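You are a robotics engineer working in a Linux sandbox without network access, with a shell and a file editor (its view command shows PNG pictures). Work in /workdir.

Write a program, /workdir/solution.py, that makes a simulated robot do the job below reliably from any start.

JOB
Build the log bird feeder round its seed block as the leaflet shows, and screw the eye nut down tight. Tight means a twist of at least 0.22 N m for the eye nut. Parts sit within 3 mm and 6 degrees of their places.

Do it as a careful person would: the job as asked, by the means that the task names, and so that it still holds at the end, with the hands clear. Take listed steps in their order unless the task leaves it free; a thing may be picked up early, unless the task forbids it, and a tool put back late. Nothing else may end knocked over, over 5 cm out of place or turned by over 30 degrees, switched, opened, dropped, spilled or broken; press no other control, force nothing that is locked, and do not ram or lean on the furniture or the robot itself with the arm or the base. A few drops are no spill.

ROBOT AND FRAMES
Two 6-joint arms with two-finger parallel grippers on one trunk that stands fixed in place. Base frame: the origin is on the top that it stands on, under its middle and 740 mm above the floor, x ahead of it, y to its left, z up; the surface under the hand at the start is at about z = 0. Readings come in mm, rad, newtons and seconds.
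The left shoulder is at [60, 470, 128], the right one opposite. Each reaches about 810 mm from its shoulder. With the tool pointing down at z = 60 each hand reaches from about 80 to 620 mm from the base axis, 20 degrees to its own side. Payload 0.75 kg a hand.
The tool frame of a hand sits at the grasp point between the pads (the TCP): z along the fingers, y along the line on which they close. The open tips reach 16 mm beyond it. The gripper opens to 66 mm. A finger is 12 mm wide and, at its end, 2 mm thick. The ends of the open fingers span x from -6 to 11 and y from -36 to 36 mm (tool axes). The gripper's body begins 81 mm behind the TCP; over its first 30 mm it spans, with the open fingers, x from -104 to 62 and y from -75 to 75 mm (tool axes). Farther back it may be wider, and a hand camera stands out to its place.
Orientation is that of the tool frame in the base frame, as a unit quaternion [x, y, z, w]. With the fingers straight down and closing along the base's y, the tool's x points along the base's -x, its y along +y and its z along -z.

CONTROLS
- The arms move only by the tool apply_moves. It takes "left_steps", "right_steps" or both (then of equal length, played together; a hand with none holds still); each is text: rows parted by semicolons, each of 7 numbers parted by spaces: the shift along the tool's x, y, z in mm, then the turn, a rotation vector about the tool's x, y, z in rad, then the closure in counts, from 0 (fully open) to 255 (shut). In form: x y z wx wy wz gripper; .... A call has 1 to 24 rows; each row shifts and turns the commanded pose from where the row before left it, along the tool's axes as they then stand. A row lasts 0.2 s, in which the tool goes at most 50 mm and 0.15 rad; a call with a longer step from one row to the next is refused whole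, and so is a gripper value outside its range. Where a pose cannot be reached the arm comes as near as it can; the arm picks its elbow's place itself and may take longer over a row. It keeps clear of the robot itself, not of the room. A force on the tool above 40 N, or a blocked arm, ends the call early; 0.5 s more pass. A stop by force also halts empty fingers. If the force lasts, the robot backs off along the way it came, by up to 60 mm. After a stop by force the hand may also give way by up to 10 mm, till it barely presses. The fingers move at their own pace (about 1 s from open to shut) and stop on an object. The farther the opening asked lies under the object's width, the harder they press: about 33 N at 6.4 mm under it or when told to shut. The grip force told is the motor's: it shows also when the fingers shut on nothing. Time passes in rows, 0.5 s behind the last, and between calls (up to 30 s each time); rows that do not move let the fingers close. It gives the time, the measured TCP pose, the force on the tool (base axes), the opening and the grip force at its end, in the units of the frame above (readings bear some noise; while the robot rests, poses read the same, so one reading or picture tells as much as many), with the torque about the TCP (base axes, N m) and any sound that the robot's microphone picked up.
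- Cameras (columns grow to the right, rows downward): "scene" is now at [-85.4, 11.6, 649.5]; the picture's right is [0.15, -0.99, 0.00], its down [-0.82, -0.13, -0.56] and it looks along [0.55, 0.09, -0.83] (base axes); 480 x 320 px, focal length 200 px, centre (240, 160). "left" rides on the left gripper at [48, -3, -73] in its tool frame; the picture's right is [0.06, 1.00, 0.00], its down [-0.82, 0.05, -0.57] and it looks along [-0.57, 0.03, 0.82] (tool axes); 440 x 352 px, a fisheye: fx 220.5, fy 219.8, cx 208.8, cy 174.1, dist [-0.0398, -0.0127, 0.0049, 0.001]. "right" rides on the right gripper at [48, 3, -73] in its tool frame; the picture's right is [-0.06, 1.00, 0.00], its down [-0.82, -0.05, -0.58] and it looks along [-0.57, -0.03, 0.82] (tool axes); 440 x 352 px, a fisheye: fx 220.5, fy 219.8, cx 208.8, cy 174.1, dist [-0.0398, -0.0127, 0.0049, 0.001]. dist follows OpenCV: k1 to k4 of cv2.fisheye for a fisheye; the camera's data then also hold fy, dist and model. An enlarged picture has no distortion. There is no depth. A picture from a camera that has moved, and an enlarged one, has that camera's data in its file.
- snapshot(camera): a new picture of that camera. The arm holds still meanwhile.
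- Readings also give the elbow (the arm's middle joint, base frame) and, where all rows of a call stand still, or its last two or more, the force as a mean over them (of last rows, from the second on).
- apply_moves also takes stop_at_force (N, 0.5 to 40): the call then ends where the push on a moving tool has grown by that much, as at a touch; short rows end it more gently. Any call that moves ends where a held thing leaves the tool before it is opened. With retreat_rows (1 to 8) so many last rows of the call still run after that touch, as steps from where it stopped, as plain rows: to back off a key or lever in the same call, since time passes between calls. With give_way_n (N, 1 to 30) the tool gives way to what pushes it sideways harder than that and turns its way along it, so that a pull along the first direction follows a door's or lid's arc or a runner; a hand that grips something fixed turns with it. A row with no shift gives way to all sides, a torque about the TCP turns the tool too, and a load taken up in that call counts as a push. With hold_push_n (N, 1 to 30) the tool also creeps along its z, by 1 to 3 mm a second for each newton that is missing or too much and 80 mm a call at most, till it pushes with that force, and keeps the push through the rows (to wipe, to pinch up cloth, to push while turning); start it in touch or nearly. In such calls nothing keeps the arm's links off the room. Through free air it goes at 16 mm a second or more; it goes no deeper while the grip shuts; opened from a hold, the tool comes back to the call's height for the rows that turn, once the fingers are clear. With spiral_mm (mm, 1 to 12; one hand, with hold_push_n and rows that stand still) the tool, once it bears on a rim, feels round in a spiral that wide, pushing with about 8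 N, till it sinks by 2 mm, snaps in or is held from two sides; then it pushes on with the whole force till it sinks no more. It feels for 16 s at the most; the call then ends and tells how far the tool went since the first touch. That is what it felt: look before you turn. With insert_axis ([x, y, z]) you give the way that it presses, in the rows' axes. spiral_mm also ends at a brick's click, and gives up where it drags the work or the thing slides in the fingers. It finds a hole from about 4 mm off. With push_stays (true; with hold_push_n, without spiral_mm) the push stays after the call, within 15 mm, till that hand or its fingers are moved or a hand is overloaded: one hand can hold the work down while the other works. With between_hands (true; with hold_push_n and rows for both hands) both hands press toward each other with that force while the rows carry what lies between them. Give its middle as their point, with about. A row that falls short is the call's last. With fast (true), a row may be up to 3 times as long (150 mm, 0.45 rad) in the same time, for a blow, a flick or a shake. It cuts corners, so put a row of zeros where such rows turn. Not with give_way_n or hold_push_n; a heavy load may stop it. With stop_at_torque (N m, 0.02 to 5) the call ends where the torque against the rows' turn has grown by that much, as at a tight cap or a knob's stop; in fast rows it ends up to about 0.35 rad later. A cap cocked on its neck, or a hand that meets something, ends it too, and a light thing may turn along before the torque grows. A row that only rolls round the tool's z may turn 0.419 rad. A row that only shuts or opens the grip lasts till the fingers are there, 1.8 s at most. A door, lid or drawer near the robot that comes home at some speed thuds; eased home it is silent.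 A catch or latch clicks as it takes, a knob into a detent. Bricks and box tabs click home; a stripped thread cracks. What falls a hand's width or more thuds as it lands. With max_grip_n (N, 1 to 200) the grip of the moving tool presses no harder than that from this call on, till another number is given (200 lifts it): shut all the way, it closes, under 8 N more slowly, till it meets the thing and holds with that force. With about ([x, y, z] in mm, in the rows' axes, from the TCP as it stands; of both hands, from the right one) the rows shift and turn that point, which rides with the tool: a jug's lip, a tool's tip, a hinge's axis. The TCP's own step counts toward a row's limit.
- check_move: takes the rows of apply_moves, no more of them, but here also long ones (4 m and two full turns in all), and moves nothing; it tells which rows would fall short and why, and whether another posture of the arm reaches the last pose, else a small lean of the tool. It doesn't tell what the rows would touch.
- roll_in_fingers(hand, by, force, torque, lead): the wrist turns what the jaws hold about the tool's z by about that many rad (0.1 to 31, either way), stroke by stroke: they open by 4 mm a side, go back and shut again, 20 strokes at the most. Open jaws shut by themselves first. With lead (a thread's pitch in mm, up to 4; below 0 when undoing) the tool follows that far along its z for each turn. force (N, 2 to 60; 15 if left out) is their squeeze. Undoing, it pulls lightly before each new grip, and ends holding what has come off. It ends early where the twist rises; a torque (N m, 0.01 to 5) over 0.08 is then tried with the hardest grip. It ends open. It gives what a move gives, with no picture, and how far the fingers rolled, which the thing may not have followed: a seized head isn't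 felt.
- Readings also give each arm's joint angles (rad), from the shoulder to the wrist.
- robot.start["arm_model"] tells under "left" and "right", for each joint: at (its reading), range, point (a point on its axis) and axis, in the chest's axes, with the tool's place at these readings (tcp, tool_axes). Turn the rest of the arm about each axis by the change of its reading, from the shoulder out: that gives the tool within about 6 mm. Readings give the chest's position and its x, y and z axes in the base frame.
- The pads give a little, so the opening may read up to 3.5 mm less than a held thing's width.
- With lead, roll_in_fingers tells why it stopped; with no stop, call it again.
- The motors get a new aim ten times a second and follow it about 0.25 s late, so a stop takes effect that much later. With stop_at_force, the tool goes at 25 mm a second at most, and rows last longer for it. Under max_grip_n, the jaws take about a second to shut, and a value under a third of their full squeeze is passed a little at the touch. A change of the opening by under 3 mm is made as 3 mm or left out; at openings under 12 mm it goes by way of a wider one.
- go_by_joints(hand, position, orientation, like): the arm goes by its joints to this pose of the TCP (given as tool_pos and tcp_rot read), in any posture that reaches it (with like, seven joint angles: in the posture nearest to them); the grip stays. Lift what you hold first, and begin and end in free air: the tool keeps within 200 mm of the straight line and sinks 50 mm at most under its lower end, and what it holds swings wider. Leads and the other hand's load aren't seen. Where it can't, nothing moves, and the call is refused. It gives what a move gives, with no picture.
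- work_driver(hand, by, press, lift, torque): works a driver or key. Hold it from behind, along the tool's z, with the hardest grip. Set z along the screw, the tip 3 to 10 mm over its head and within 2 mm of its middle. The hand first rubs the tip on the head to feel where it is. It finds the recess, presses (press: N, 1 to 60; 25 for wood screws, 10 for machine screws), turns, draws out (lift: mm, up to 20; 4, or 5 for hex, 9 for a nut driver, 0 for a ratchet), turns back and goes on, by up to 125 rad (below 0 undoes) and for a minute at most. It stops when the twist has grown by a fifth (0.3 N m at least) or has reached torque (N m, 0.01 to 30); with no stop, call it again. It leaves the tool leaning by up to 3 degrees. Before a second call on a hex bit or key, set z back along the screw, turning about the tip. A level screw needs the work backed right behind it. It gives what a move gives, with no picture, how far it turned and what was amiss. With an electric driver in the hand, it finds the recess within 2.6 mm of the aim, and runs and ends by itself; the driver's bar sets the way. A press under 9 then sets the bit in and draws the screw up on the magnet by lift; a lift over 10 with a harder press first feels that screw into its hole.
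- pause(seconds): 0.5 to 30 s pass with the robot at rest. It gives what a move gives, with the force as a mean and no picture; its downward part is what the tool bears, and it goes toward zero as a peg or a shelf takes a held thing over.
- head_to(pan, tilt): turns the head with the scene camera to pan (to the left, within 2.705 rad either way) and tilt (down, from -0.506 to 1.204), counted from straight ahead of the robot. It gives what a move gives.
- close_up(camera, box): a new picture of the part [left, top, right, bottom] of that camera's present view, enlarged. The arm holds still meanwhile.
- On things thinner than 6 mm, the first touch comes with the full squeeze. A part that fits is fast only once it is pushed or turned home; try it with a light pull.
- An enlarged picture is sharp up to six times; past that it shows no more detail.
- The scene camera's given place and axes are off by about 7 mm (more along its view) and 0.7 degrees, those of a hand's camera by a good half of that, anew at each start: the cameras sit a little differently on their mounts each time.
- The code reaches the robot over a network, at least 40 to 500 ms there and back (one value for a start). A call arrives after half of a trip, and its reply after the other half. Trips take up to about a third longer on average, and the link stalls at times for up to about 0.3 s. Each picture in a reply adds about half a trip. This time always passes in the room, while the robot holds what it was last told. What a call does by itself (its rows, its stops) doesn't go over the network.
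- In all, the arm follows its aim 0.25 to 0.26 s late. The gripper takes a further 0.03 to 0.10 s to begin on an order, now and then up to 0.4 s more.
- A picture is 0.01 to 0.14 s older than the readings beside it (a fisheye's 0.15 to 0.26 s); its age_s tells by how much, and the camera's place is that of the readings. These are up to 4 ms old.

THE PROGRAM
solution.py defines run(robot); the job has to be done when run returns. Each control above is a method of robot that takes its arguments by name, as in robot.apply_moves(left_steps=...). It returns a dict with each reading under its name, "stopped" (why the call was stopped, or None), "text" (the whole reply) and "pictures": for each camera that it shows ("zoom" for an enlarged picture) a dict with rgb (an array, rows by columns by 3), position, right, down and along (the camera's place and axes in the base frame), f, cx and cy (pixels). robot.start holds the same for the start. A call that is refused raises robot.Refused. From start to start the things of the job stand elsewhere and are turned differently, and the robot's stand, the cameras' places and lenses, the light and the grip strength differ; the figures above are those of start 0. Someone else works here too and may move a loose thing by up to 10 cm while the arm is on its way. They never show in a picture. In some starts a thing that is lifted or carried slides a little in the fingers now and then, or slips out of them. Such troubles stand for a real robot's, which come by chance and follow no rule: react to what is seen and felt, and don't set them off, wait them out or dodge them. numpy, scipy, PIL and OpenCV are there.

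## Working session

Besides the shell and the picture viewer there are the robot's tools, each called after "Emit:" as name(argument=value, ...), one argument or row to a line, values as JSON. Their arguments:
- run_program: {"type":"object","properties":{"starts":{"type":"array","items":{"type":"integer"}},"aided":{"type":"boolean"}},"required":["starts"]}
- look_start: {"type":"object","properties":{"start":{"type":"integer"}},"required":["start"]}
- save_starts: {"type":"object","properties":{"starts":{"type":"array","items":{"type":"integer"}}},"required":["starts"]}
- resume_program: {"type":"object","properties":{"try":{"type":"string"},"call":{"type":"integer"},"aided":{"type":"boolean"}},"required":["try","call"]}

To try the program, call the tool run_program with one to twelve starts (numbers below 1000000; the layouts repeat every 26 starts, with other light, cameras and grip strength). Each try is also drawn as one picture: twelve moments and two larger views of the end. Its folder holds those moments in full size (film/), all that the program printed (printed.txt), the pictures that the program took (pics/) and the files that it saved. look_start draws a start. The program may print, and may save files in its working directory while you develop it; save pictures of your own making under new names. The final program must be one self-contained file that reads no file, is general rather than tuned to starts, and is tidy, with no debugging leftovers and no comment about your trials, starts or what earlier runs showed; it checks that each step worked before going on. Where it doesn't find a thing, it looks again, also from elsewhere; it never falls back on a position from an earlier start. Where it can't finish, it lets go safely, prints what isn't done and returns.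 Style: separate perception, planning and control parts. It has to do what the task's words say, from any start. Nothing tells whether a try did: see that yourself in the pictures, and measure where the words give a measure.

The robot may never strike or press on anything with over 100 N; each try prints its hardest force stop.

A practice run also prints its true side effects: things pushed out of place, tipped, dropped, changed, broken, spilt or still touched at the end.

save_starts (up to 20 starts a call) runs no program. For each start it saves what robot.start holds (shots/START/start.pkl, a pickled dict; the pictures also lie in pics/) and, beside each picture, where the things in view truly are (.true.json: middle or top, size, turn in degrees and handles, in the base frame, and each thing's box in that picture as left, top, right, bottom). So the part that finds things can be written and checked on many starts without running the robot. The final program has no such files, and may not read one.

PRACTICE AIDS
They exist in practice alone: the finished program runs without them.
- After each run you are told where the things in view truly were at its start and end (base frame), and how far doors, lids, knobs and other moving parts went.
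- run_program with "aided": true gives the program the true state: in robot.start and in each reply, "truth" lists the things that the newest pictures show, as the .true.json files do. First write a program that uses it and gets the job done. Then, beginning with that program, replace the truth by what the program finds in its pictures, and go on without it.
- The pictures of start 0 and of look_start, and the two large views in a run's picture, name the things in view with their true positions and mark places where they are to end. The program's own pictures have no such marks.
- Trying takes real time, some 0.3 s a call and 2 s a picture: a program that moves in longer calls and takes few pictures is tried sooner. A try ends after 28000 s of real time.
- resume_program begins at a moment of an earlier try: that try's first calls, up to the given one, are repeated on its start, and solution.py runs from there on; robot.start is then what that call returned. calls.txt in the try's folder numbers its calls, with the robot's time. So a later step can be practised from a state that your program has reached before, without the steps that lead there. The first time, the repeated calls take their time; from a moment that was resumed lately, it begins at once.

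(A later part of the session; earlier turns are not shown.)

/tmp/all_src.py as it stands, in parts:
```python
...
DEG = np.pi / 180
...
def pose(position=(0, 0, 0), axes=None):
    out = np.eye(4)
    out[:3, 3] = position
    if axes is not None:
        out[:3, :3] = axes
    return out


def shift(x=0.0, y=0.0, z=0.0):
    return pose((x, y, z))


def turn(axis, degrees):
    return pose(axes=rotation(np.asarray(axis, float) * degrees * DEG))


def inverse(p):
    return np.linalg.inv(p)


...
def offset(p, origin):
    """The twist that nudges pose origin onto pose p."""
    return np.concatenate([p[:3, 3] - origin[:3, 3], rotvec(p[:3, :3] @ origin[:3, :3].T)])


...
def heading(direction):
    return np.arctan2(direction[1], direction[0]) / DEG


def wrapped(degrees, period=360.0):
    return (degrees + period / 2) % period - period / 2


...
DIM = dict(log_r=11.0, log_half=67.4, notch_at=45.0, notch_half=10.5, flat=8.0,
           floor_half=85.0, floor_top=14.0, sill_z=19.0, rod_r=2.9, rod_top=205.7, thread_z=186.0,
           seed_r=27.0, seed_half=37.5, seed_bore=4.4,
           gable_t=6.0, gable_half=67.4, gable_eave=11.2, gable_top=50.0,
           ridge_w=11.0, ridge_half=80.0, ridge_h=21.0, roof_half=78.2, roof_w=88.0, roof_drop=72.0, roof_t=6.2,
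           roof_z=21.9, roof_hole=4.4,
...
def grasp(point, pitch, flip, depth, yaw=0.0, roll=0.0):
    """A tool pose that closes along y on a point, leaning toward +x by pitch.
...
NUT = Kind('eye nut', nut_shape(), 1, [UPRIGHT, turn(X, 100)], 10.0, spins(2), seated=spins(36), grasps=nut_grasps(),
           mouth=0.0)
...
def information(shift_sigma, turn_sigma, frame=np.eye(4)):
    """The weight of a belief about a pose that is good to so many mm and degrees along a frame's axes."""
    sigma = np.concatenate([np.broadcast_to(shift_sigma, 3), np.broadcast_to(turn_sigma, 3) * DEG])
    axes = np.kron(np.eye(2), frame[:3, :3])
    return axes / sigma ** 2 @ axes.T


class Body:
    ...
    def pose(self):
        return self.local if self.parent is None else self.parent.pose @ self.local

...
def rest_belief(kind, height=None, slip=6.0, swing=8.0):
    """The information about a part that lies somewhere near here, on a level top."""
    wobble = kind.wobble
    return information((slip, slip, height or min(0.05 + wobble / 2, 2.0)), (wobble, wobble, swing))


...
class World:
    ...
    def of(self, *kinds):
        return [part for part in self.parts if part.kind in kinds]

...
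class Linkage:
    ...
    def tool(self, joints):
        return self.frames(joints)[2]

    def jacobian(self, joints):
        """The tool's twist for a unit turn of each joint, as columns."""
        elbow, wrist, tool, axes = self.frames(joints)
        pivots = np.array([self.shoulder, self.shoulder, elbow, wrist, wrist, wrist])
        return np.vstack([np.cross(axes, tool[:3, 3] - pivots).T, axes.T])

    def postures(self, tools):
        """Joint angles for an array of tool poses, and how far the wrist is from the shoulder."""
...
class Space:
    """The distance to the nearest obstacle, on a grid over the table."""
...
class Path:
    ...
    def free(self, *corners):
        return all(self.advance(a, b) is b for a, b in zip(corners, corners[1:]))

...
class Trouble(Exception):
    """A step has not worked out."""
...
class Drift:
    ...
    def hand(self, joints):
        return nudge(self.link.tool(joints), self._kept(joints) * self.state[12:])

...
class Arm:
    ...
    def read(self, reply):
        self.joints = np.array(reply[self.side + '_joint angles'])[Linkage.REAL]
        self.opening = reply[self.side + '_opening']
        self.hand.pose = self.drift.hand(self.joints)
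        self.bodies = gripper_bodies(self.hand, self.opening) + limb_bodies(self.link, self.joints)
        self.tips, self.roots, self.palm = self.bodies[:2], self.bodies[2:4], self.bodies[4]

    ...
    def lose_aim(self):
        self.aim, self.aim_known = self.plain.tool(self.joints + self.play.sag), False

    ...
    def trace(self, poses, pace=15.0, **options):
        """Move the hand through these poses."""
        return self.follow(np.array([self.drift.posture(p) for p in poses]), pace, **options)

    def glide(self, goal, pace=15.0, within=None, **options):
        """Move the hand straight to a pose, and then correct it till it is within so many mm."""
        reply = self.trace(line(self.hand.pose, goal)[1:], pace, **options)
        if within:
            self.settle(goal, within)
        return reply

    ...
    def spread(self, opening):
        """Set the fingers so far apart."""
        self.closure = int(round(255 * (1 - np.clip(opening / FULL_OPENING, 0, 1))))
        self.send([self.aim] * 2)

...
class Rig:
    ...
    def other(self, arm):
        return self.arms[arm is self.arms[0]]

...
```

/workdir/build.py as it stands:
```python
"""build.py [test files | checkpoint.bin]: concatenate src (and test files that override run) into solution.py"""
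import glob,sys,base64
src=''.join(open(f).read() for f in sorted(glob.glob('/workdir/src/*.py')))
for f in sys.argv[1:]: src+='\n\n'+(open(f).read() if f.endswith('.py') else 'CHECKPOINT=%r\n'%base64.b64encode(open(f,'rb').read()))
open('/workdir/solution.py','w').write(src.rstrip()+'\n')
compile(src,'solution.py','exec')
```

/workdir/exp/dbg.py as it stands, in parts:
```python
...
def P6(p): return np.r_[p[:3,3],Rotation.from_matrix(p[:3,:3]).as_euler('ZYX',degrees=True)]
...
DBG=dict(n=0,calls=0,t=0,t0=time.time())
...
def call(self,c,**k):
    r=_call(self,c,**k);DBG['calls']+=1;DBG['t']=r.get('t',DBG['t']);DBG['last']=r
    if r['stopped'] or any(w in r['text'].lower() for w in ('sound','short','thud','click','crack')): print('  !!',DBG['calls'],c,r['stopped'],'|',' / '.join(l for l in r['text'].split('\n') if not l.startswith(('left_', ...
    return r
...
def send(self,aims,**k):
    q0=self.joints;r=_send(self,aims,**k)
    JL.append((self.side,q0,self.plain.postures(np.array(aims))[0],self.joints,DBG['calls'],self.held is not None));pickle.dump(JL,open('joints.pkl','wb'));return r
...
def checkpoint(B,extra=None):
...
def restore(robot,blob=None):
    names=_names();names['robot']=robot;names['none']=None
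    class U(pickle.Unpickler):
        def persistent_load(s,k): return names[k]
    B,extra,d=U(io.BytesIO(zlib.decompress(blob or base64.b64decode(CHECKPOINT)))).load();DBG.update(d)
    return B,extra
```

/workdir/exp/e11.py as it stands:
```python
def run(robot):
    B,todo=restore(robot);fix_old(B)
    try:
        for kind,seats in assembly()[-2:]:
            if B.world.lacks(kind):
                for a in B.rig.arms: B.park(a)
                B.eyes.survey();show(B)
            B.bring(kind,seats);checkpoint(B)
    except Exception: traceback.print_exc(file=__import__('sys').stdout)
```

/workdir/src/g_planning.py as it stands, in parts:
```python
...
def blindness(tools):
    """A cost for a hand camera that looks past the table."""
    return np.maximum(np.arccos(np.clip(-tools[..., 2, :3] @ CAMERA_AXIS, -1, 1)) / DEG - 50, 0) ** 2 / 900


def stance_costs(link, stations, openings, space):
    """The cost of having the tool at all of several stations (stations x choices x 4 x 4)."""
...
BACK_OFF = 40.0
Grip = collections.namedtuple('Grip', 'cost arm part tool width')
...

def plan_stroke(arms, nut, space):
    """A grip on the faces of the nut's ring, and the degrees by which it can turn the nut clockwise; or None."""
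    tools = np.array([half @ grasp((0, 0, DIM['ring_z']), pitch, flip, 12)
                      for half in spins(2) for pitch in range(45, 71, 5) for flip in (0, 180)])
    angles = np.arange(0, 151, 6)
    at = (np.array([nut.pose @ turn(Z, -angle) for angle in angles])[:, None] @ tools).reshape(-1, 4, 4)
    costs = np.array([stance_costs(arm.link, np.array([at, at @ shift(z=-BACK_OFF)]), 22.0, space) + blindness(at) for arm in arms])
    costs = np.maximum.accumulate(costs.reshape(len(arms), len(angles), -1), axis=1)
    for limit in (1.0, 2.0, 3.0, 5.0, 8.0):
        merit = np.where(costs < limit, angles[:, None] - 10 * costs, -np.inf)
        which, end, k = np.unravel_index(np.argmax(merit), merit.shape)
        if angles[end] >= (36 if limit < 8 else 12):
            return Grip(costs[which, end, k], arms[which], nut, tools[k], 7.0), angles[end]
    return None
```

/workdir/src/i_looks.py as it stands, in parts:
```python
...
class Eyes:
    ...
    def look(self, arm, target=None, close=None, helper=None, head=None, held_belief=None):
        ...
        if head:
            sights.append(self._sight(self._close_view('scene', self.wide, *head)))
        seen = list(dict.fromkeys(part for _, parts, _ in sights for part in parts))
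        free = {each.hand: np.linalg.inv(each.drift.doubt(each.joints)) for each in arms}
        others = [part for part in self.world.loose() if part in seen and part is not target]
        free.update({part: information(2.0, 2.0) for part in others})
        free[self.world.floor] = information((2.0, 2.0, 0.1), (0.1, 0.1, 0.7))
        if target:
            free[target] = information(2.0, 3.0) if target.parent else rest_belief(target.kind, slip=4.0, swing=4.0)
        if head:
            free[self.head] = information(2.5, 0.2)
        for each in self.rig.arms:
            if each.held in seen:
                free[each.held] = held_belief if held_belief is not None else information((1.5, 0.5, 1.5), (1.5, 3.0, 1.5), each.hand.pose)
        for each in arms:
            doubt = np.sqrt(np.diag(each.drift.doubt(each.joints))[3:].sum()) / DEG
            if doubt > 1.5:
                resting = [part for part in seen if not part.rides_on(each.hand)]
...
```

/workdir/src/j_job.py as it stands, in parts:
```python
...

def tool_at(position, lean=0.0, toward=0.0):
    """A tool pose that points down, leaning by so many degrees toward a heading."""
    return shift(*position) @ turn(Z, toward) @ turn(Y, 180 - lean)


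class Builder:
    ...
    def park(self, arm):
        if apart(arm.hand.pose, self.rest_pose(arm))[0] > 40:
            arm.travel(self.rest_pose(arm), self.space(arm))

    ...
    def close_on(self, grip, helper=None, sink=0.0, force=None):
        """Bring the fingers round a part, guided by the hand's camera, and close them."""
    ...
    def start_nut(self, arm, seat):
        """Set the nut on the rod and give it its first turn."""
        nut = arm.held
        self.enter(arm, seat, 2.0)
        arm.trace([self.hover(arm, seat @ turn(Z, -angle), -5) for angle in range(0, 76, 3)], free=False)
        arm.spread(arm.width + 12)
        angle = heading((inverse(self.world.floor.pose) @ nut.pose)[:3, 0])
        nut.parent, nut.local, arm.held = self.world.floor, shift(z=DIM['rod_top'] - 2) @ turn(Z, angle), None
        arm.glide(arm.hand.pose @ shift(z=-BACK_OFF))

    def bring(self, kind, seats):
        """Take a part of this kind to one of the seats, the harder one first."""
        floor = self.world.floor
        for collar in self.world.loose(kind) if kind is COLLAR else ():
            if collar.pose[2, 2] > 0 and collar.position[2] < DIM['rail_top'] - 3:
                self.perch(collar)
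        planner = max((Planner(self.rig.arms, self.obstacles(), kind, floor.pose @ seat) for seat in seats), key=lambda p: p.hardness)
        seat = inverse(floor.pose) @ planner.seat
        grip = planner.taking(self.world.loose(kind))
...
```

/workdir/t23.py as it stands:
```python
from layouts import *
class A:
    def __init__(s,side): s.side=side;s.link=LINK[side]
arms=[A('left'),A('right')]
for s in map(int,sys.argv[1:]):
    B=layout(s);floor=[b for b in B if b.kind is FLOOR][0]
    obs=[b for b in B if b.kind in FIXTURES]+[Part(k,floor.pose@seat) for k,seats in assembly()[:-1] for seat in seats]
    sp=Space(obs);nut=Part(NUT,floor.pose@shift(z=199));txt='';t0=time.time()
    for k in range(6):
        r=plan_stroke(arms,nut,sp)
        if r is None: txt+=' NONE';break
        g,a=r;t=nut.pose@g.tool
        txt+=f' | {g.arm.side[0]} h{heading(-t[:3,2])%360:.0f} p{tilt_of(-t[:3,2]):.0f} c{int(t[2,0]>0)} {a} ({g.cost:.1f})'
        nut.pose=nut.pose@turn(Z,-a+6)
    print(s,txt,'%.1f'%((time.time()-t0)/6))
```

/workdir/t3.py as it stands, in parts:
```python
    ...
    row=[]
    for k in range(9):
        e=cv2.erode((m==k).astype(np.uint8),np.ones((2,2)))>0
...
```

```bash
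cd /workdir && python3 - <<'EOF'
s=open('src/g_planning.py').read()
i=s.index('def plan_stroke')
s=s[:i]+'''def plan_stroke(arms, nut, space):
    """A grip on the faces of the nut's ring, and the degrees by which to turn it clockwise; or None.

    The stroke ends where it is easy for one of the hands to go on.
    """
    tools = np.array([half @ grasp((0, 0, DIM['ring_z']), pitch, flip, 12)
                      for half in spins(2) for pitch in range(45, 71, 5) for flip in (0, 180)])
    angles = np.arange(0, 181, 6)
    at = (np.array([nut.pose @ turn(Z, -angle) for angle in angles])[:, None] @ tools).reshape(-1, 4, 4)
    costs = np.array([stance_costs(arm.link, np.array([at, at @ shift(z=-BACK_OFF)]), 22.0, space) + blindness(at) / 4
                      for arm in arms]).reshape(len(arms), len(angles), -1)
    options = []
    for end in range(3, len(angles) - 6):
        cost, onward = costs[:, :end + 1].max(axis=1), costs[:, end - 1:end + 6].max(axis=1).min()
        which, k = np.unravel_index(np.argmin(cost), cost.shape)
        options.append((Grip(cost[which, k] + min(onward, 10) - angles[end] / 30, arms[which], nut, tools[k], 7.0), angles[end]))
    return min((option for option in options if np.isfinite(option[0].cost)), key=lambda option: option[0].cost, default=None)
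'''
open('src/g_planning.py','w').write(s)
EOF
python3 t23.py $(seq 0 25)
```

```text
0  | r h274 p55 c0 84 (-2.4) | l h196 p55 c0 126 (-2.9) | r h256 p55 c0 66 (-1.8) | l h196 p55 c0 126 (-2.9) | r h256 p55 c0 66 (-1.8) | l h196 p55 c0 126 (-2.9) 0.1
1  | r h279 p55 c0 96 (-2.8) | l h189 p55 c0 114 (-2.9) | r h261 p55 c0 78 (-2.2) | l h189 p55 c0 114 (-2.9) | r h261 p55 c0 78 (-2.2) | l h189 p55 c0 114 (-2.9) 0.0
2  | r h268 p55 c0 84 (-2.4) | l h190 p55 c0 120 (-2.8) | r h256 p55 c0 72 (-2.0) | l h190 p55 c0 120 (-2.8) | r h256 p55 c0 72 (-2.0) | l h190 p55 c0 120 (-2.8) 0.0
3  | r h269 p55 c0 72 (-1.9) | l h203 p55 c0 138 (-3.6) | r h251 p55 c0 54 (-1.3) | l h203 p55 c0 138 (-3.6) | r h251 p55 c0 54 (-1.3) | l h203 p55 c0 138 (-3.6) 0.1
4  | r h255 p60 c0 60 (-1.3) | l h201 p55 c0 132 (-2.9) | r h255 p60 c0 60 (-1.3) | l h201 p55 c0 132 (-2.9) | r h255 p60 c0 60 (-1.3) | l h201 p55 c0 132 (-2.9) 0.1
5  | r h271 p55 c0 78 (-2.2) | l h199 p55 c0 138 (-3.7) | r h247 p55 c0 54 (-1.4) | l h199 p55 c0 138 (-3.7) | r h247 p55 c0 54 (-1.4) | l h199 p55 c0 138 (-3.7) 0.1
6  | r h263 p60 c0 60 (-1.0) | l h209 p55 c0 144 (-2.5) | r h251 p60 c0 48 (-0.6) | l h209 p55 c0 144 (-2.5) | r h251 p60 c0 48 (-0.6) | l h209 p55 c0 144 (-2.5) 0.1
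7  | r h270 p45 c0 102 (-3.1) | l h174 p55 c0 96 (-2.2) | r h264 p45 c0 96 (-2.9) | l h174 p55 c0 96 (-2.2) | r h264 p45 c0 96 (-2.9) | l h174 p55 c0 96 (-2.2) 0.1
8  | r h270 p65 c1 24 (-0.4) | r h252 p55 c0 30 (0.2) | r h228 p60 c0 36 (9.5) NONE 0.0
9  | r h271 p50 c0 108 (-3.2) | l h169 p55 c0 90 (-2.1) | r h265 p50 c0 102 (-3.0) | l h169 p55 c0 90 (-2.1) | r h265 p50 c0 102 (-3.0) | l h169 p55 c0 90 (-2.1) 0.1
10  | r h268 p60 c0 72 (-1.6) | l h202 p45 c0 138 (-3.9) | r h250 p60 c0 54 (-1.0) | l h202 p45 c0 138 (-3.9) | r h250 p60 c0 54 (-1.0) | l h202 p45 c0 138 (-3.9) 0.1
11  | r h267 p55 c0 84 (-2.1) | l h189 p55 c0 114 (-2.6) | r h261 p55 c0 78 (-1.9) | l h189 p55 c0 114 (-2.6) | r h261 p55 c0 78 (-1.9) | l h189 p55 c0 114 (-2.6) 0.0
12  | r h271 p55 c0 90 (-2.4) | l h187 p65 c1 36 (-0.9) | l h157 p50 c0 66 (-1.9) | r h277 p55 c0 96 (-2.6) | l h187 p65 c1 36 (-0.9) | l h157 p50 c0 66 (-1.9) 0.0
13  | r h273 p70 c1 24 (0.0) | r h255 p60 c1 18 (0.1) | r h243 p60 c0 48 (2.6) | l h201 p60 c1 60 (-0.5) | l h147 p45 c0 42 (-1.2) | l h111 p70 c1 42 (-0.6) 0.0
14  | r h281 p60 c0 90 (-1.6) | l h197 p50 c0 126 (-3.5) | r h257 p60 c0 66 (-1.4) | l h197 p50 c0 126 (-3.5) | r h257 p60 c0 66 (-1.4) | l h197 p50 c0 126 (-3.5) 0.1
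15  | r h281 p60 c0 102 (-2.2) | l h185 p65 c1 36 (-0.9) | l h155 p55 c0 66 (-1.7) | r h275 p60 c0 96 (-2.1) | l h185 p65 c1 36 (-0.9) | l h155 p55 c0 66 (-1.7) 0.0
16  | r h267 p55 c0 72 (-1.9) | l h201 p50 c0 138 (-3.7) | r h249 p55 c0 54 (-1.3) | l h201 p50 c0 138 (-3.7) | r h249 p55 c0 54 (-1.3) | l h201 p50 c0 138 (-3.7) 0.1
17  | r h272 p55 c0 78 (-1.9) | l h200 p50 c0 132 (-3.7) | r h254 p55 c0 60 (-1.3) | l h200 p50 c0 132 (-3.7) | r h254 p55 c0 60 (-1.3) | l h200 p50 c0 132 (-3.7) 0.1
18  | l h91 p65 c1 24 (-0.2) | r h253 p65 c0 48 (3.9) | l h211 p55 c0 144 (-2.5) | r h253 p65 c0 48 (3.9) | l h211 p55 c0 144 (-2.5) | r h253 p65 c0 48 (3.9) 0.1
19  | r h279 p55 c0 114 (-3.0) | l h171 p60 c0 84 (-2.0) | r h273 p55 c0 108 (-2.8) | l h171 p60 c0 84 (-2.0) | r h273 p55 c0 108 (-2.8) | l h171 p60 c0 84 (-2.0) 0.0
20  | r h269 p55 c0 90 (-2.2) | l h185 p70 c1 36 (-0.9) | l h155 p55 c0 66 (-1.7) | r h275 p55 c0 96 (-2.4) | l h185 p70 c1 36 (-0.9) | l h155 p55 c0 66 (-1.7) 0.0
21  | l h182 p55 c0 108 (-2.9) | r h260 p55 c0 78 (-2.1) | l h188 p55 c0 114 (-3.1) | r h260 p55 c0 78 (-2.1) | l h188 p55 c0 114 (-3.1) | r h260 p55 c0 78 (-2.1) 0.0
22  | l h188 p50 c0 120 (-3.4) | r h254 p55 c0 60 (-1.4) | l h200 p55 c0 138 (-3.6) | r h248 p55 c0 54 (-1.2) | l h200 p55 c0 138 (-3.6) | r h248 p55 c0 54 (-1.2) 0.1
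23  | r h270 p65 c1 24 (-0.3) | r h252 p55 c0 24 (0.4) | r h234 p60 c0 36 (9.6) NONE 0.0
24  | l h183 p50 c0 114 (-3.2) | r h255 p55 c0 72 (-1.9) | l h189 p50 c0 120 (-3.4) | r h255 p55 c0 72 (-1.9) | l h189 p50 c0 120 (-3.4) | r h255 p55 c0 72 (-1.9) 0.1
25  | r h278 p55 c0 84 (-2.4) | l h200 p50 c0 138 (-3.8) | r h248 p55 c0 54 (-1.4) | l h200 p50 c0 138 (-3.8) | r h248 p55 c0 54 (-1.4) | l h200 p50 c0 138 (-3.8) 0.0
```

```bash
cd /workdir && python3 - <<'EOF'
s=open('src/g_planning.py').read()
i=s.index('def plan_stroke')
s=s[:i]+'''def plan_stroke(arms, nut, space):
    """A grip on the faces of the nut's ring, and the degrees by which to turn it clockwise; or None.

    The fingers may close a little ahead of the ring. The stroke ends where it is easy for a hand to go on.
    """
    tools = np.array([half @ grasp((0, 0, DIM['ring_z']), pitch, flip, 12)
                      for half in spins(2) for pitch in range(45, 76, 5) for flip in (0, 180)])
    angles = np.arange(0, 181, 6)
    at = (np.array([nut.pose @ turn(Z, -angle) for angle in angles])[:, None] @ tools).reshape(-1, 4, 4)
    costs = np.array([stance_costs(arm.link, np.array([at, at @ shift(z=-BACK_OFF)]), 22.0, space) + blindness(at) / 4
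                      for arm in arms]).reshape(len(arms), len(angles), -1)
    options = []
    for first, last in itertools.product(range(4), range(6, len(angles) - 6)):
        cost, onward = costs[:, first:last + 1].max(axis=1), costs[:, last - 1:last + 6].max(axis=1).min()
        which, k = np.unravel_index(np.argmin(cost), cost.shape)
        total = cost[which, k] + min(onward, 6) + first ** 2 - angles[last] / 30
        options.append((Grip(total, arms[which], nut, turn(Z, -angles[first]) @ tools[k], 7.0), angles[last] - angles[first]))
    return min((option for option in options if np.isfinite(option[0].cost)), key=lambda option: option[0].cost, default=None)
'''
open('src/g_planning.py','w').write(s)
s=open('t23.py').read()
s=s.replace("nut.pose=nut.pose@turn(Z,-a+6)","lead=wrapped(heading(g.tool[:3,2]),180);txt+=f' L{lead:.0f}';nut.pose=nut.pose@turn(Z,-a+lead+6)")
open('t23.py','w').write(s)
EOF
python3 t23.py 1 6 8 12 13 15 18 19 20 23
```

```text
1  | r h279 p55 c0 96 (-2.8) L0 | l h189 p55 c0 114 (-2.9) L0 | r h261 p55 c0 78 (-2.2) L0 | l h189 p55 c0 114 (-2.9) L0 | r h261 p55 c0 78 (-2.2) L0 | l h189 p55 c0 114 (-2.9) L0 0.1
6  | r h263 p60 c0 60 (-1.0) L0 | l h203 p55 c0 138 (-2.6) L-6 | r h251 p60 c0 48 (-0.6) L0 | l h203 p55 c0 138 (-2.6) L-6 | r h251 p60 c0 48 (-0.6) L0 | l h203 p55 c0 138 (-2.6) L-6 0.1
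8  | r h270 p60 c1 36 (-0.1) L0 | r h240 p60 c0 48 (5.1) L0 | l h192 p60 c1 120 (-1.5) L-6 | r h258 p55 c0 36 (0.0) L0 | r h228 p60 c0 36 (5.5) L0 | l h192 p60 c1 120 (-1.5) L-6 0.1
12  | r h271 p55 c0 90 (-2.4) L0 | l h181 p55 c0 90 (-1.6) L-6 | r h277 p55 c0 96 (-2.6) L0 | l h181 p55 c0 90 (-1.6) L-6 | r h277 p55 c0 96 (-2.6) L0 | l h181 p55 c0 90 (-1.6) L-6 0.1
13  | r h273 p65 c1 36 (0.6) L0 | r h243 p60 c0 48 (2.6) L0 | l h195 p55 c0 96 (-1.8) L-6 | l h105 p75 c1 36 (-0.6) L0 | r h255 p60 c0 60 (2.2) L0 | l h195 p55 c0 96 (-1.8) L-6 0.1
15  | r h281 p60 c0 102 (-2.2) L0 | l h179 p55 c0 90 (-1.5) L-6 | r h275 p60 c0 96 (-2.1) L0 | l h179 p55 c0 90 (-1.5) L-6 | r h275 p60 c0 96 (-2.1) L0 | l h179 p55 c0 90 (-1.5) L-6 0.0
18  | r h271 p65 c0 66 (3.3) L0 | l h211 p75 c1 144 (-2.6) L0 | r h253 p65 c0 48 (3.9) L0 | l h211 p75 c1 144 (-2.6) L0 | r h253 p65 c0 48 (3.9) L0 | l h211 p75 c1 144 (-2.6) L0 0.1
19  | r h279 p55 c0 114 (-3.0) L0 | l h171 p60 c0 84 (-2.0) L0 | r h273 p55 c0 108 (-2.8) L0 | l h171 p60 c0 84 (-2.0) L0 | r h273 p55 c0 108 (-2.8) L0 | l h171 p60 c0 84 (-2.0) L0 0.1
20  | r h269 p55 c0 90 (-2.2) L0 | l h179 p55 c0 90 (-1.5) L-6 | r h275 p55 c0 96 (-2.4) L0 | l h179 p55 c0 90 (-1.5) L-6 | r h275 p55 c0 96 (-2.4) L0 | l h179 p55 c0 90 (-1.5) L-6 0.1
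23  | r h270 p60 c0 42 (0.8) L0 | r h222 p75 c1 30 (4.5) L-12 | l h198 p55 c0 126 (-2.7) L0 | r h258 p60 c0 60 (4.8) L0 | l h198 p55 c0 126 (-1.9) L-6 | r h258 p60 c0 60 (4.8) L0 0.1
```

```bash
cd /workdir && python3 - <<'EOF'
s=open('src/j_job.py').read()
old=s[s.index("        arm.spread(arm.width + 12)\n        angle = heading"):s.index("    def bring(")]
new='''        self.leave_nut(arm, DIM['rod_top'] - 2)

    def leave_nut(self, arm, height):
        nut, floor = arm.held, self.world.floor
        arm.spread(arm.width + 15)
        angle = heading((inverse(floor.pose) @ nut.pose)[:3, 0])
        nut.parent, nut.local, arm.held = floor, shift(z=height) @ turn(Z, angle), None
        arm.glide(arm.hand.pose @ shift(z=-BACK_OFF))

    def stroke(self, nut, twist):
        """Turn the nut on by one hand's stroke. Returns the degrees turned, and whether the twist has ended it."""
        plan = plan_stroke(self.rig.arms, nut, Space([part for part in self.world.parts if part is not nut]))
        if plan is None:
            raise Trouble('no hand reaches the eye nut')
        grip, span = plan
        arm = grip.arm
        self.park(self.rig.other(arm))
        self.close_on(grip, force=HARDEST)
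        start, height = arm.hand.pose, (inverse(self.world.floor.pose) @ nut.pose)[2, 3]
        axis = pose(nut.position)
        arc = [axis @ shift(z=-angle / 360) @ turn(Z, -angle) @ inverse(axis) @ start for angle in np.linspace(0, span, 30)[1:]]
        reply = arm.trace(arc, pace=30.0, free=False, stop_at_torque=twist)
        turned = -offset(arm.hand.pose, start)[5] / DEG
        print('stroke', arm.side, span, round(turned), round(height, 1), reply[arm.side + '_torque'], arm.opening, reply['stopped'])
        self.leave_nut(arm, height - turned / 360)
        return turned, bool(reply['stopped'])

'''
s=s.replace(old,new).replace('''def tool_at(''','''HARDEST = 200.0


def tool_at(''',1)
open('src/j_job.py','w').write(s)
s=open('src/i_looks.py').read()
s=s.replace("""            free[target] = information(2.0, 3.0) if target.parent else rest_belief(target.kind, slip=4.0, swing=4.0)
""","""            seated = information(2.0, (0.3, 0.3, 10.0) if target.kind is NUT else 3.0)
            free[target] = seated if target.parent else rest_belief(target.kind, slip=4.0, swing=4.0)
""")
open('src/i_looks.py','w').write(s)
EOF
cat > exp/e14.py <<'EOF'
def truth(B):
    r=B.rig.call('snapshot',camera='scene');T={t['name']:t for t in r.get('truth',[])}
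    return T
def run(robot):
    B,_=restore(robot);w=B.world;arm=B.rig.arms[0]
    try:
        nut,floor=w.of(NUT)[0],w.floor
        arm.glide(arm.hand.pose@shift(z=-40))
        levels=[0.05,0.1,0.15,0.2,0.22,0.25,0.3]
        for k in range(14):
            turned,stopped=B.stroke(nut,levels[0])
            T=truth(B);t=T.get('eye nut',{});f=T.get('feeder floor',{})
            print('S',DBG['calls'],'lvl',levels[0],'rel',round(wrapped(t['yaw']-f['yaw'],180),1),'mine',P6(nut.local),t.get('foot_top_z'),'floor',f.get('centre'),f.get('yaw'),P6(floor.pose)[[0,1,3]])
            if stopped:
                levels.pop(0)
                if not levels: break
            dy=wrapped(f['yaw']-heading(floor.pose[:3,0]),180)
            if abs(dy)>5: np_=nut.pose;floor.pose=floor.pose@turn(Z,dy);nut.pose=np_
    except Exception: traceback.print_exc(file=__import__('sys').stdout)
EOF
ls runs/029_start1/*.bin; python3 build.py exp/dbg.py exp/e14.py runs/029_start1/cp_647.bin
```

```text
runs/029_start1/cp_529.bin
runs/029_start1/cp_552.bin
runs/029_start1/cp_575.bin
runs/029_start1/cp_598.bin
runs/029_start1/cp_621.bin
runs/029_start1/cp_647.bin
```

Emit:
resume_program(
  try="029_start1",
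  call=647,
  aided=true,
)

```text
start 1: the program ran to its end; ended at 1606 s after 187 calls; force stops 0; side effects: none; picture: runs/032_start1/film.png
truly, at the start (base frame, mm): feeder floor middle [447.0, 13.0, 103.0], turned 99.0 degrees; notched log middle [598.0, -336.0, 26.0], turned 90.0 degrees; notched log middle [598.0, -184.0, 26.0], turned 90.0 degrees; notched log middle [554.0, -336.0, 26.0], turned 90.0 degrees; notched log middle [554.0, -184.0, 26.0], turned 90.0 degrees; notched log middle [510.0, -336.0, 26.0], turned 90.0 degrees; notched log middle [510.0, -184.0, 26.0], turned 90.0 degrees; notched log middle [466.0, -336.0, 26.0], turned 90.0 degrees; notched log middle [466.0, -184.0, 26.0], turned 90.0 degrees; notched log middle [422.0, -336.0, 26.0], turned 90.0 degrees; notched log middle [422.0, -184.0, 26.0], turned 90.0 degrees; seed block middle [591.0, 172.0, 49.0], turned 91.0 degrees; gable middle [458.0, 150.0, 46.0], turned -179.0 degrees; gable middle [458.0, 194.0, 46.0], turned -179.0 degrees; feeder roof middle [455.0, 366.0, 47.0], turned -176.0 degrees; copper collar middle [590.0, 262.0, 16.0], turned 91.0 degrees
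truly, at the end (base frame, mm): feeder floor middle [446.0, 19.0, 103.0], turned 169.0 degrees; notched log middle [437.0, -27.0, 82.0], turned 168.0 degrees; notched log middle [402.0, 26.0, 98.0], turned 79.0 degrees; notched log middle [490.0, 9.0, 99.0], turned 78.0 degrees; notched log middle [491.0, 9.0, 67.0], turned -101.0 degrees; notched log middle [402.0, 27.0, 66.0], turned 79.0 degrees; notched log middle [491.0, 9.0, 35.0], turned -101.0 degrees; notched log middle [438.0, -26.0, 51.0], turned 169.0 degrees; notched log middle [402.0, 28.0, 35.0], turned -101.0 degrees; notched log middle [455.0, 62.0, 51.0], turned 168.0 degrees; seed block middle [446.0, 18.0, 53.0], turned 95.0 degrees; gable middle [437.0, -28.0, 134.0], turned 169.0 degrees; feeder roof middle [446.0, 19.0, 151.0], turned -11.0 degrees; copper collar middle [445.0, 18.0, 192.0], turned 103.0 degrees; eye nut middle [446.0, 19.0, 218.0], turned 11.0 degrees; bird feeder leaflet middle [205.0, 42.0, 133.0], turned 83.0 degrees
3 r share 0.73 0.58 hand [-0.5  0.5 -0.3 -0.1  0.   0.2] floor [ 0.3 -0.3 -0.1]
  L127 c766 r share 0.68 0.51 hand [ 0.  -0.1  1.6  0.   0.  -0. ] floor [ 0.2  0.2 -0.1]
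  grip right 6.1 32.6
stroke right 90 88 197.0 [0.13, 0.14, 0.62] 6.1 None
S 773 lvl 0.22 rel 38.0 mine [  0.    0.  196.8 -51.    0.    0. ] [196.0, 241.0] floor [453.0, 13.0, 103.0] -31.0 [ 454.1   25.1 -127.2]
  L128 c778 l share 0.72 0.55 hand [ 0.  -0.8  0.5 -0.2  0.2 -0.2] floor [-3.2  2.1  0.1]
  L129 c781 l share 0.76 0.70 hand [-0.3  0.1  0.8 -0.  -0.1  0. ] floor [-0.9 -0.3 -0.1]
  grip left 5.8 32.8
stroke left 102 100 197.3 [-0.02, -0.18, 0.61] 6.1 None
S 790 lvl 0.22 rel 31.0 mine [  0.    0.  197.  -64.3   0.    0. ] [196.0, 241.0] floor [452.0, 14.0, 103.0] -120.0 [450.   26.9 149. ]
  L130 c795 r share 0.65 0.47 hand [-0.2  0.2 -0.2 -0.2  0.1 -0.1] floor [1.1 0.8 0.5]
  L131 c798 r share 0.70 0.50 hand [-0.2  0.3 -0.2 -0.1  0.   0.1] floor [-0.2  0.1  0.2]
  L132 c801 r share 0.73 0.55 hand [ 0.   0.1 -0.7 -0.   0.   0. ] floor [0.  0.4 0.1]
  grip right 5.4 32.9
  !! 810 apply_moves stopped in row 2 (right hand): the torque grew by the amount asked; the commanded pose is now the measured one | right joints allow a turn about the tool's z of: [4.014, -1.92] / stopped in row 2 (right hand): the torque grew by the amount asked; the commanded pose is now the measured one
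stroke right 78 1 197.6 [0.0, -0.2, -0.21] 5.2 stopped in row 2 (right hand): the torque grew by the amount asked; the commanded pose is now the measured one
S 813 lvl 0.22 rel 24.0 mine [  0.    0.  197.6  19.5   0.    0. ] [196.0, 241.0] floor [450.0, 14.0, 103.0] -123.0 [450.9  28.3  60.8]
  L133 c818 r share 0.70 0.53 hand [ 0.6  0.1  0.8 -0.  -0.1  0.2] floor [-1.5  0.4 -2.2]
  grip right 5.8 33.2
stroke right 78 76 197.3 [0.17, -0.12, 0.62] 6.1 None
S 829 lvl 0.25 rel 22.0 mine [  0.    0.  197.1 -53.9   0.    0. ] [196.0, 241.0] floor [446.0, 19.0, 103.0] 169.0 [449.4  28.7  58.5]
  L134 c834 l share 0.59 0.21 hand [ 1.2 -0.6  0.4  0.1  0.3  0. ] floor [-5.3  3.1  0.6]
Traceback (most recent call last):
  File "solution.py", line 2250, in run
    turned,stopped=B.stroke(nut,levels[0])
                   ~~~~~~~~^^^^^^^^^^^^^^^
  File "solution.py", line 2118, in stroke
    self.close_on(grip, force=HARDEST)
    ~~~~~~~~~~~~~^^^^^^^^^^^^^^^^^^^^^
  File "solution.py", line 1963, in close_on
    raise Trouble(f'the {part.kind.name} is not where it was')
<run_path>.Trouble: the eye nut is not where it was
```

```bash
cd /workdir && grep -v "^  L\|grip\|!!" runs/032_start1/printed.txt | cut -c1-220 | head -40; ls runs/032_start1 | head -40
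```

```text
stroke left 90 89 197.2 [-0.1, -0.31, 0.36] 5.8 None
S 661 lvl 0.05 rel 0.0 mine [  0.    0.  197.  178.2   0.    0. ] [197.0, 241.0] floor [461.0, 9.0, 103.0] 91.0 [458.6  22.  -88.3]
stroke right 90 31 197.5 [0.09, -0.34, -0.12] 5.8 stopped in row 8 (right hand): the torque grew by the amount asked; the commanded pose is now the measured one
S 679 lvl 0.05 rel -30.0 mine [  0.    0.  197.4 149.3   0.    0. ] [197.0, 241.0] floor [460.0, 8.0, 103.0] 91.0 [458.6  22.9 -88.7]
stroke right 60 59 197.6 [-0.05, -0.31, 0.47] 5.8 None
S 692 lvl 0.1 rel -83.0 mine [  0.    0.  197.4  91.7   0.    0. ] [197.0, 241.0] floor [461.0, 8.0, 103.0] 89.0 [457.7  22.9 -89.2]
stroke left 96 29 197.2 [-0.29, 0.14, -0.17] 5.9 stopped in row 6 (left hand): the torque grew by the amount asked; the commanded pose is now the measured one
S 711 lvl 0.1 rel 70.0 mine [  0.    0.  197.1  67.    0.    0. ] [197.0, 241.0] floor [460.0, 9.0, 103.0] 89.0 [455.3  21.1 -89.8]
stroke left 66 6 197.9 [-0.31, 0.08, -0.16] 5.8 stopped in row 3 (left hand): the torque grew by the amount asked; the commanded pose is now the measured one
S 727 lvl 0.15 rel 68.0 mine [  0.    0.  197.8  64.1   0.    0. ] [197.0, 241.0] floor [459.0, 10.0, 103.0] 89.0 [456.   22.9 -89.7]
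stroke left 66 19 197.6 [-0.26, -0.11, -0.1] 5.5 stopped in row 7 (left hand): the torque grew by the amount asked; the commanded pose is now the measured one
S 740 lvl 0.2 rel 54.0 mine [  0.    0.  197.5  47.8   0.    0. ] [196.0, 241.0] floor [457.0, 12.0, 103.0] 84.0 [455.1  23.1 -90.3]
stroke left 48 46 198.3 [-0.05, -0.22, 0.59] 5.4 None
S 758 lvl 0.22 rel 43.0 mine [  0.    0.  198.2   6.6   0.    0. ] [196.0, 241.0] floor [457.0, 11.0, 103.0] 53.0 [453.6  25.1 -95.4]
stroke right 90 88 197.0 [0.13, 0.14, 0.62] 6.1 None
S 773 lvl 0.22 rel 38.0 mine [  0.    0.  196.8 -51.    0.    0. ] [196.0, 241.0] floor [453.0, 13.0, 103.0] -31.0 [ 454.1   25.1 -127.2]
stroke left 102 100 197.3 [-0.02, -0.18, 0.61] 6.1 None
S 790 lvl 0.22 rel 31.0 mine [  0.    0.  197.  -64.3   0.    0. ] [196.0, 241.0] floor [452.0, 14.0, 103.0] -120.0 [450.   26.9 149. ]
stroke right 78 1 197.6 [0.0, -0.2, -0.21] 5.2 stopped in row 2 (right hand): the torque grew by the amount asked; the commanded pose is now the measured one
S 813 lvl 0.22 rel 24.0 mine [  0.    0.  197.6  19.5   0.    0. ] [196.0, 241.0] floor [450.0, 14.0, 103.0] -123.0 [450.9  28.3  60.8]
stroke right 78 76 197.3 [0.17, -0.12, 0.62] 6.1 None
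S 829 lvl 0.25 rel 22.0 mine [  0.    0.  197.1 -53.9   0.    0. ] [196.0, 241.0] floor [446.0, 19.0, 103.0] 169.0 [449.4  28.7  58.5]
Traceback (most recent call last):
  File "solution.py", line 2250, in run
    turned,stopped=B.stroke(nut,levels[0])
                   ~~~~~~~~^^^^^^^^^^^^^^^
  File "solution.py", line 2118, in stroke
  File "solution.py", line 1963, in close_on
    raise Trouble(f'the {part.kind.name} is not where it was')
<run_path>.Trouble: the eye nut is not where it was
L112_0.jpg
L112_1.jpg
L113_0.jpg
L113_1.jpg
L114_0.jpg
L114_1.jpg
L115_0.jpg
L115_1.jpg
L116_0.jpg
L116_1.jpg
L117_0.jpg
L117_1.jpg
L118_0.jpg
L118_1.jpg
L119_0.jpg
L119_1.jpg
L120_0.jpg
L120_1.jpg
L121_0.jpg
L121_1.jpg
L122_0.jpg
L122_1.jpg
L123_0.jpg
L123_1.jpg
L124_0.jpg
L124_1.jpg
L125_0.jpg
L125_1.jpg
L126_0.jpg
L126_1.jpg
L127_0.jpg
L127_1.jpg
L128_0.jpg
L128_1.jpg
L129_0.jpg
L129_1.jpg
L130_0.jpg
L130_1.jpg
L131_0.jpg
L131_1.jpg
```

```bash
cd /workdir && python3 - <<'EOF'
s=open('src/j_job.py').read()
s=s.replace("def stroke(self, nut, twist):","def stroke(self, nut, twist, push=None):")
s=s.replace("""        reply = arm.trace(arc, pace=30.0, free=False, stop_at_torque=twist)
""","""        extra = dict(hold_push_n=push, insert_axis=(-start[2, :3]).tolist()) if push else {}
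        reply = arm.trace(arc, pace=30.0, free=False, stop_at_torque=twist, **extra)
        print(reply['text'][-400:] if push else '', reply[arm.side + '_contact_force'], offset(arm.hand.pose, arc[-1]))
        if push:
            arm.lose_aim()
""")
open('src/j_job.py','w').write(s)
s=open('exp/e14.py').read()
s=s.replace("levels=[0.05,0.1,0.15,0.2,0.22,0.25,0.3]","levels=[0.15,0.2,0.24,0.28,0.32]").replace("B.stroke(nut,levels[0])","B.stroke(nut,levels[0],6.0)").replace("range(14)","range(9)")
s=s.replace("            if stopped:","            checkpoint(B)\n            if stopped:")
s=s.replace("dy=wrapped(f['yaw']-heading(floor.pose[:3,0]),180)","dy=wrapped(f['yaw']-heading(floor.pose[:3,0]),180)")
open('exp/e14.py','w').write(s)
EOF
python3 build.py exp/dbg.py exp/e14.py runs/029_start1/cp_647.bin
```

```text
(no output)
```

Emit:
resume_program(
  try="029_start1",
  call=647,
  aided=true,
)

```text
start 1: the program ran to its end; ended at 1315 s after 13 calls; force stops 0; side effects: none; picture: runs/033_start1/film.png
truly, at the start (base frame, mm): feeder floor middle [447.0, 13.0, 103.0], turned 99.0 degrees; notched log middle [598.0, -336.0, 26.0], turned 90.0 degrees; notched log middle [598.0, -184.0, 26.0], turned 90.0 degrees; notched log middle [554.0, -336.0, 26.0], turned 90.0 degrees; notched log middle [554.0, -184.0, 26.0], turned 90.0 degrees; notched log middle [510.0, -336.0, 26.0], turned 90.0 degrees; notched log middle [510.0, -184.0, 26.0], turned 90.0 degrees; notched log middle [466.0, -336.0, 26.0], turned 90.0 degrees; notched log middle [466.0, -184.0, 26.0], turned 90.0 degrees; notched log middle [422.0, -336.0, 26.0], turned 90.0 degrees; notched log middle [422.0, -184.0, 26.0], turned 90.0 degrees; seed block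 middle [591.0, 172.0, 49.0], turned 91.0 degrees; gable middle [458.0, 150.0, 46.0], turned -179.0 degrees; gable middle [458.0, 194.0, 46.0], turned -179.0 degrees; feeder roof middle [455.0, 366.0, 47.0], turned -176.0 degrees; copper collar middle [590.0, 262.0, 16.0], turned 91.0 degrees
truly, at the end (base frame, mm): feeder floor middle [457.0, 28.0, 103.0], turned 92.0 degrees; notched log middle [410.0, 26.0, 83.0], turned 92.0 degrees; notched log middle [453.0, 72.0, 98.0], turned 2.0 degrees; notched log middle [500.0, 29.0, 83.0], turned 92.0 degrees; notched log middle [456.0, -17.0, 99.0], turned 2.0 degrees; notched log middle [457.0, -18.0, 67.0], turned -178.0 degrees; notched log middle [454.0, 72.0, 67.0], turned 2.0 degrees; notched log middle [457.0, -18.0, 35.0], turned -178.0 degrees; notched log middle [411.0, 26.0, 51.0], turned 92.0 degrees; notched log middle [454.0, 73.0, 35.0], turned -178.0 degrees; notched log middle [500.0, 29.0, 51.0], turned 92.0 degrees; seed block middle [455.0, 27.0, 53.0], turned 18.0 degrees; gable middle [409.0, 26.0, 134.0], turned 92.0 degrees; feeder roof middle [456.0, 27.0, 151.0], turned -88.0 degrees; copper collar middle [456.0, 28.0, 192.0], turned 27.0 degrees; eye nut middle [457.0, 28.0, 219.0], turned 93.0 degrees
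  L112 c652 l share 0.88 0.72 hand [ 0.3  0.3 -0.3  0.   0.1  0. ] floor [-0.2 -0.4 -0.2]
  grip left 5.8 32.6
0.6, 0.0, -1.0]
right_torque: [-0.01, 0.0, 0.0]
right_opening: 28.7
right_finger_force: 0.0
right_joint angles: [-0.089, -0.391, 0.0, 1.737, -0.003, 1.794, -0.086]
right_elbow: [1.1, -465.1, 428.0]
left joints allow a turn about the tool's z of: [1.745, -4.189]
chest position: [-0.1, -0.0, 128.1]
chest axes: [[1.0, 0.0, 0.0002], [0.0, 1.0, 0.0], [-0.0002, 0.0, 1.0]]
head pan, tilt: [-0.002, 0.901] [-12.5, 10.3, 10.8] [ 3.7  1.  -2.1 -0.  -0.   0. ]
stroke left 90 89 197.2 [-0.1, -0.14, 0.37] 5.9 None
  !! 659 apply_moves None | left hand out of reach, approached as far as the arm can: row 1 (row 1: the arm can't take that pose from this posture; short by 0.0 mm and 0.052 rad) / left joints allow a turn about the tool's z of: [1.745, -4.189]
Traceback (most recent call last):
  File "solution.py", line 2254, in run
    turned,stopped=B.stroke(nut,levels[0],6.0)
                   ~~~~~~~~^^^^^^^^^^^^^^^^^^^
  File "solution.py", line 2129, in stroke
    self.leave_nut(arm, height - turned / 360)
    ~~~~~~~~~~~~~~^^^^^^^^^^^^^^^^^^^^^^^^^^^^
  File "solution.py", line 2108, in leave_nut
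    arm.glide(arm.hand.pose @ shift(z=-BACK_OFF))
    ~~~~~~~~~^^^^^^^^^^^^^^^^^^^^^^^^^^^^^^^^^^^^
  File "solution.py", line 1692, in glide
    reply = self.trace(line(self.hand.pose, goal)[1:], pace, **options)
  File "solution.py", line 1688, in trace
    return self.follow(np.array([self.drift.posture(p) for p in poses]), pace, **options)
           ~~~~~~~~~~~^^^^^^^^^^^^^^^^^^^^^^^^^^^^^^^^^^^^^^^^^^^^^^^^^^^^^^^^^^^^^^^^^^^
  File "solution.py", line 2215, in follow
    try: return _follow(self,p,*a,**k)
                ~~~~~~~^^^^^^^^^^^^^^^
  File "solution.py", line 1681, in follow
    raise Trouble(f'the {self.side} arm has fallen short')
<run_path>.Trouble: the left arm has fallen short
```

```bash
cd /workdir && grep -v "^  L\|grip\|!!\|^left_\|^right_\|^chest\|^head\|^t:" runs/033_start1/printed.txt | cut -c1-260 | head -70
```

```text
0.6, 0.0, -1.0]
left joints allow a turn about the tool's z of: [1.745, -4.189]
stroke left 90 89 197.2 [-0.1, -0.14, 0.37] 5.9 None
Traceback (most recent call last):
  File "solution.py", line 2254, in run
    turned,stopped=B.stroke(nut,levels[0],6.0)
                   ~~~~~~~~^^^^^^^^^^^^^^^^^^^
  File "solution.py", line 2129, in stroke
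    self.leave_nut(arm, height - turned / 360)
    ~~~~~~~~~~~~~~^^^^^^^^^^^^^^^^^^^^^^^^^^^^
  File "solution.py", line 2108, in leave_nut
    arm.glide(arm.hand.pose @ shift(z=-BACK_OFF))
    ~~~~~~~~~^^^^^^^^^^^^^^^^^^^^^^^^^^^^^^^^^^^^
  File "solution.py", line 1692, in glide
    reply = self.trace(line(self.hand.pose, goal)[1:], pace, **options)
  File "solution.py", line 1688, in trace
    return self.follow(np.array([self.drift.posture(p) for p in poses]), pace, **options)
           ~~~~~~~~~~~^^^^^^^^^^^^^^^^^^^^^^^^^^^^^^^^^^^^^^^^^^^^^^^^^^^^^^^^^^^^^^^^^^^
  File "solution.py", line 2215, in follow
    try: return _follow(self,p,*a,**k)
                ~~~~~~~^^^^^^^^^^^^^^^
  File "solution.py", line 1681, in follow
    raise Trouble(f'the {self.side} arm has fallen short')
<run_path>.Trouble: the left arm has fallen short
```

```bash
cd /workdir && cat > exp/e15.py <<'EOF'
def run(robot):
    B,_=restore(robot);w=B.world;arm=B.rig.arms[0];rec=[]
    try:
        nut,floor=w.of(NUT)[0],w.floor
        arm.glide(arm.hand.pose@shift(z=-40))
        def log(arm):
            r=arm.send([arm.aim]*3)
            F=np.r_[np.array(r[arm.side+'_contact_force'])/1000,r[arm.side+'_torque']]
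            tau=arm.plain.jacobian(arm.joints).T@F;dq=arm.plain.postures(arm.aim)[0]-arm.joints
            rec.append((arm.side,arm.joints,dq,tau));print(arm.side[0],r[arm.side+'_contact_force'],r[arm.side+'_torque'],'dq',dq*1000,'tau',np.round(tau,2).tolist())
        for k in range(2):
            grip,span=plan_stroke(B.rig.arms,nut,Space([p for p in w.parts if p is not nut]));arm=grip.arm
            B.park(B.rig.other(arm));B.close_on(grip,force=200);start=arm.hand.pose;axis=pose(nut.position)
            for a in (0,span):
                here=axis@turn(Z,-a)@inverse(axis)@start
                if a: arm.trace([axis@turn(Z,-b)@inverse(axis)@start for b in np.linspace(0,a,30)[1:]],pace=30,free=False)
                base=arm.aim;log(arm)
                for dz in (6,12,18,24,0):
                    arm.send([shift(z=-dz)@base]);log(arm)
            B.leave_nut(arm,197)
        pickle.dump(rec,open('rec.pkl','wb'))
    except Exception: traceback.print_exc(file=__import__('sys').stdout)
EOF
python3 build.py exp/dbg.py exp/e15.py runs/029_start1/cp_647.bin
```

```text
(no output)
```

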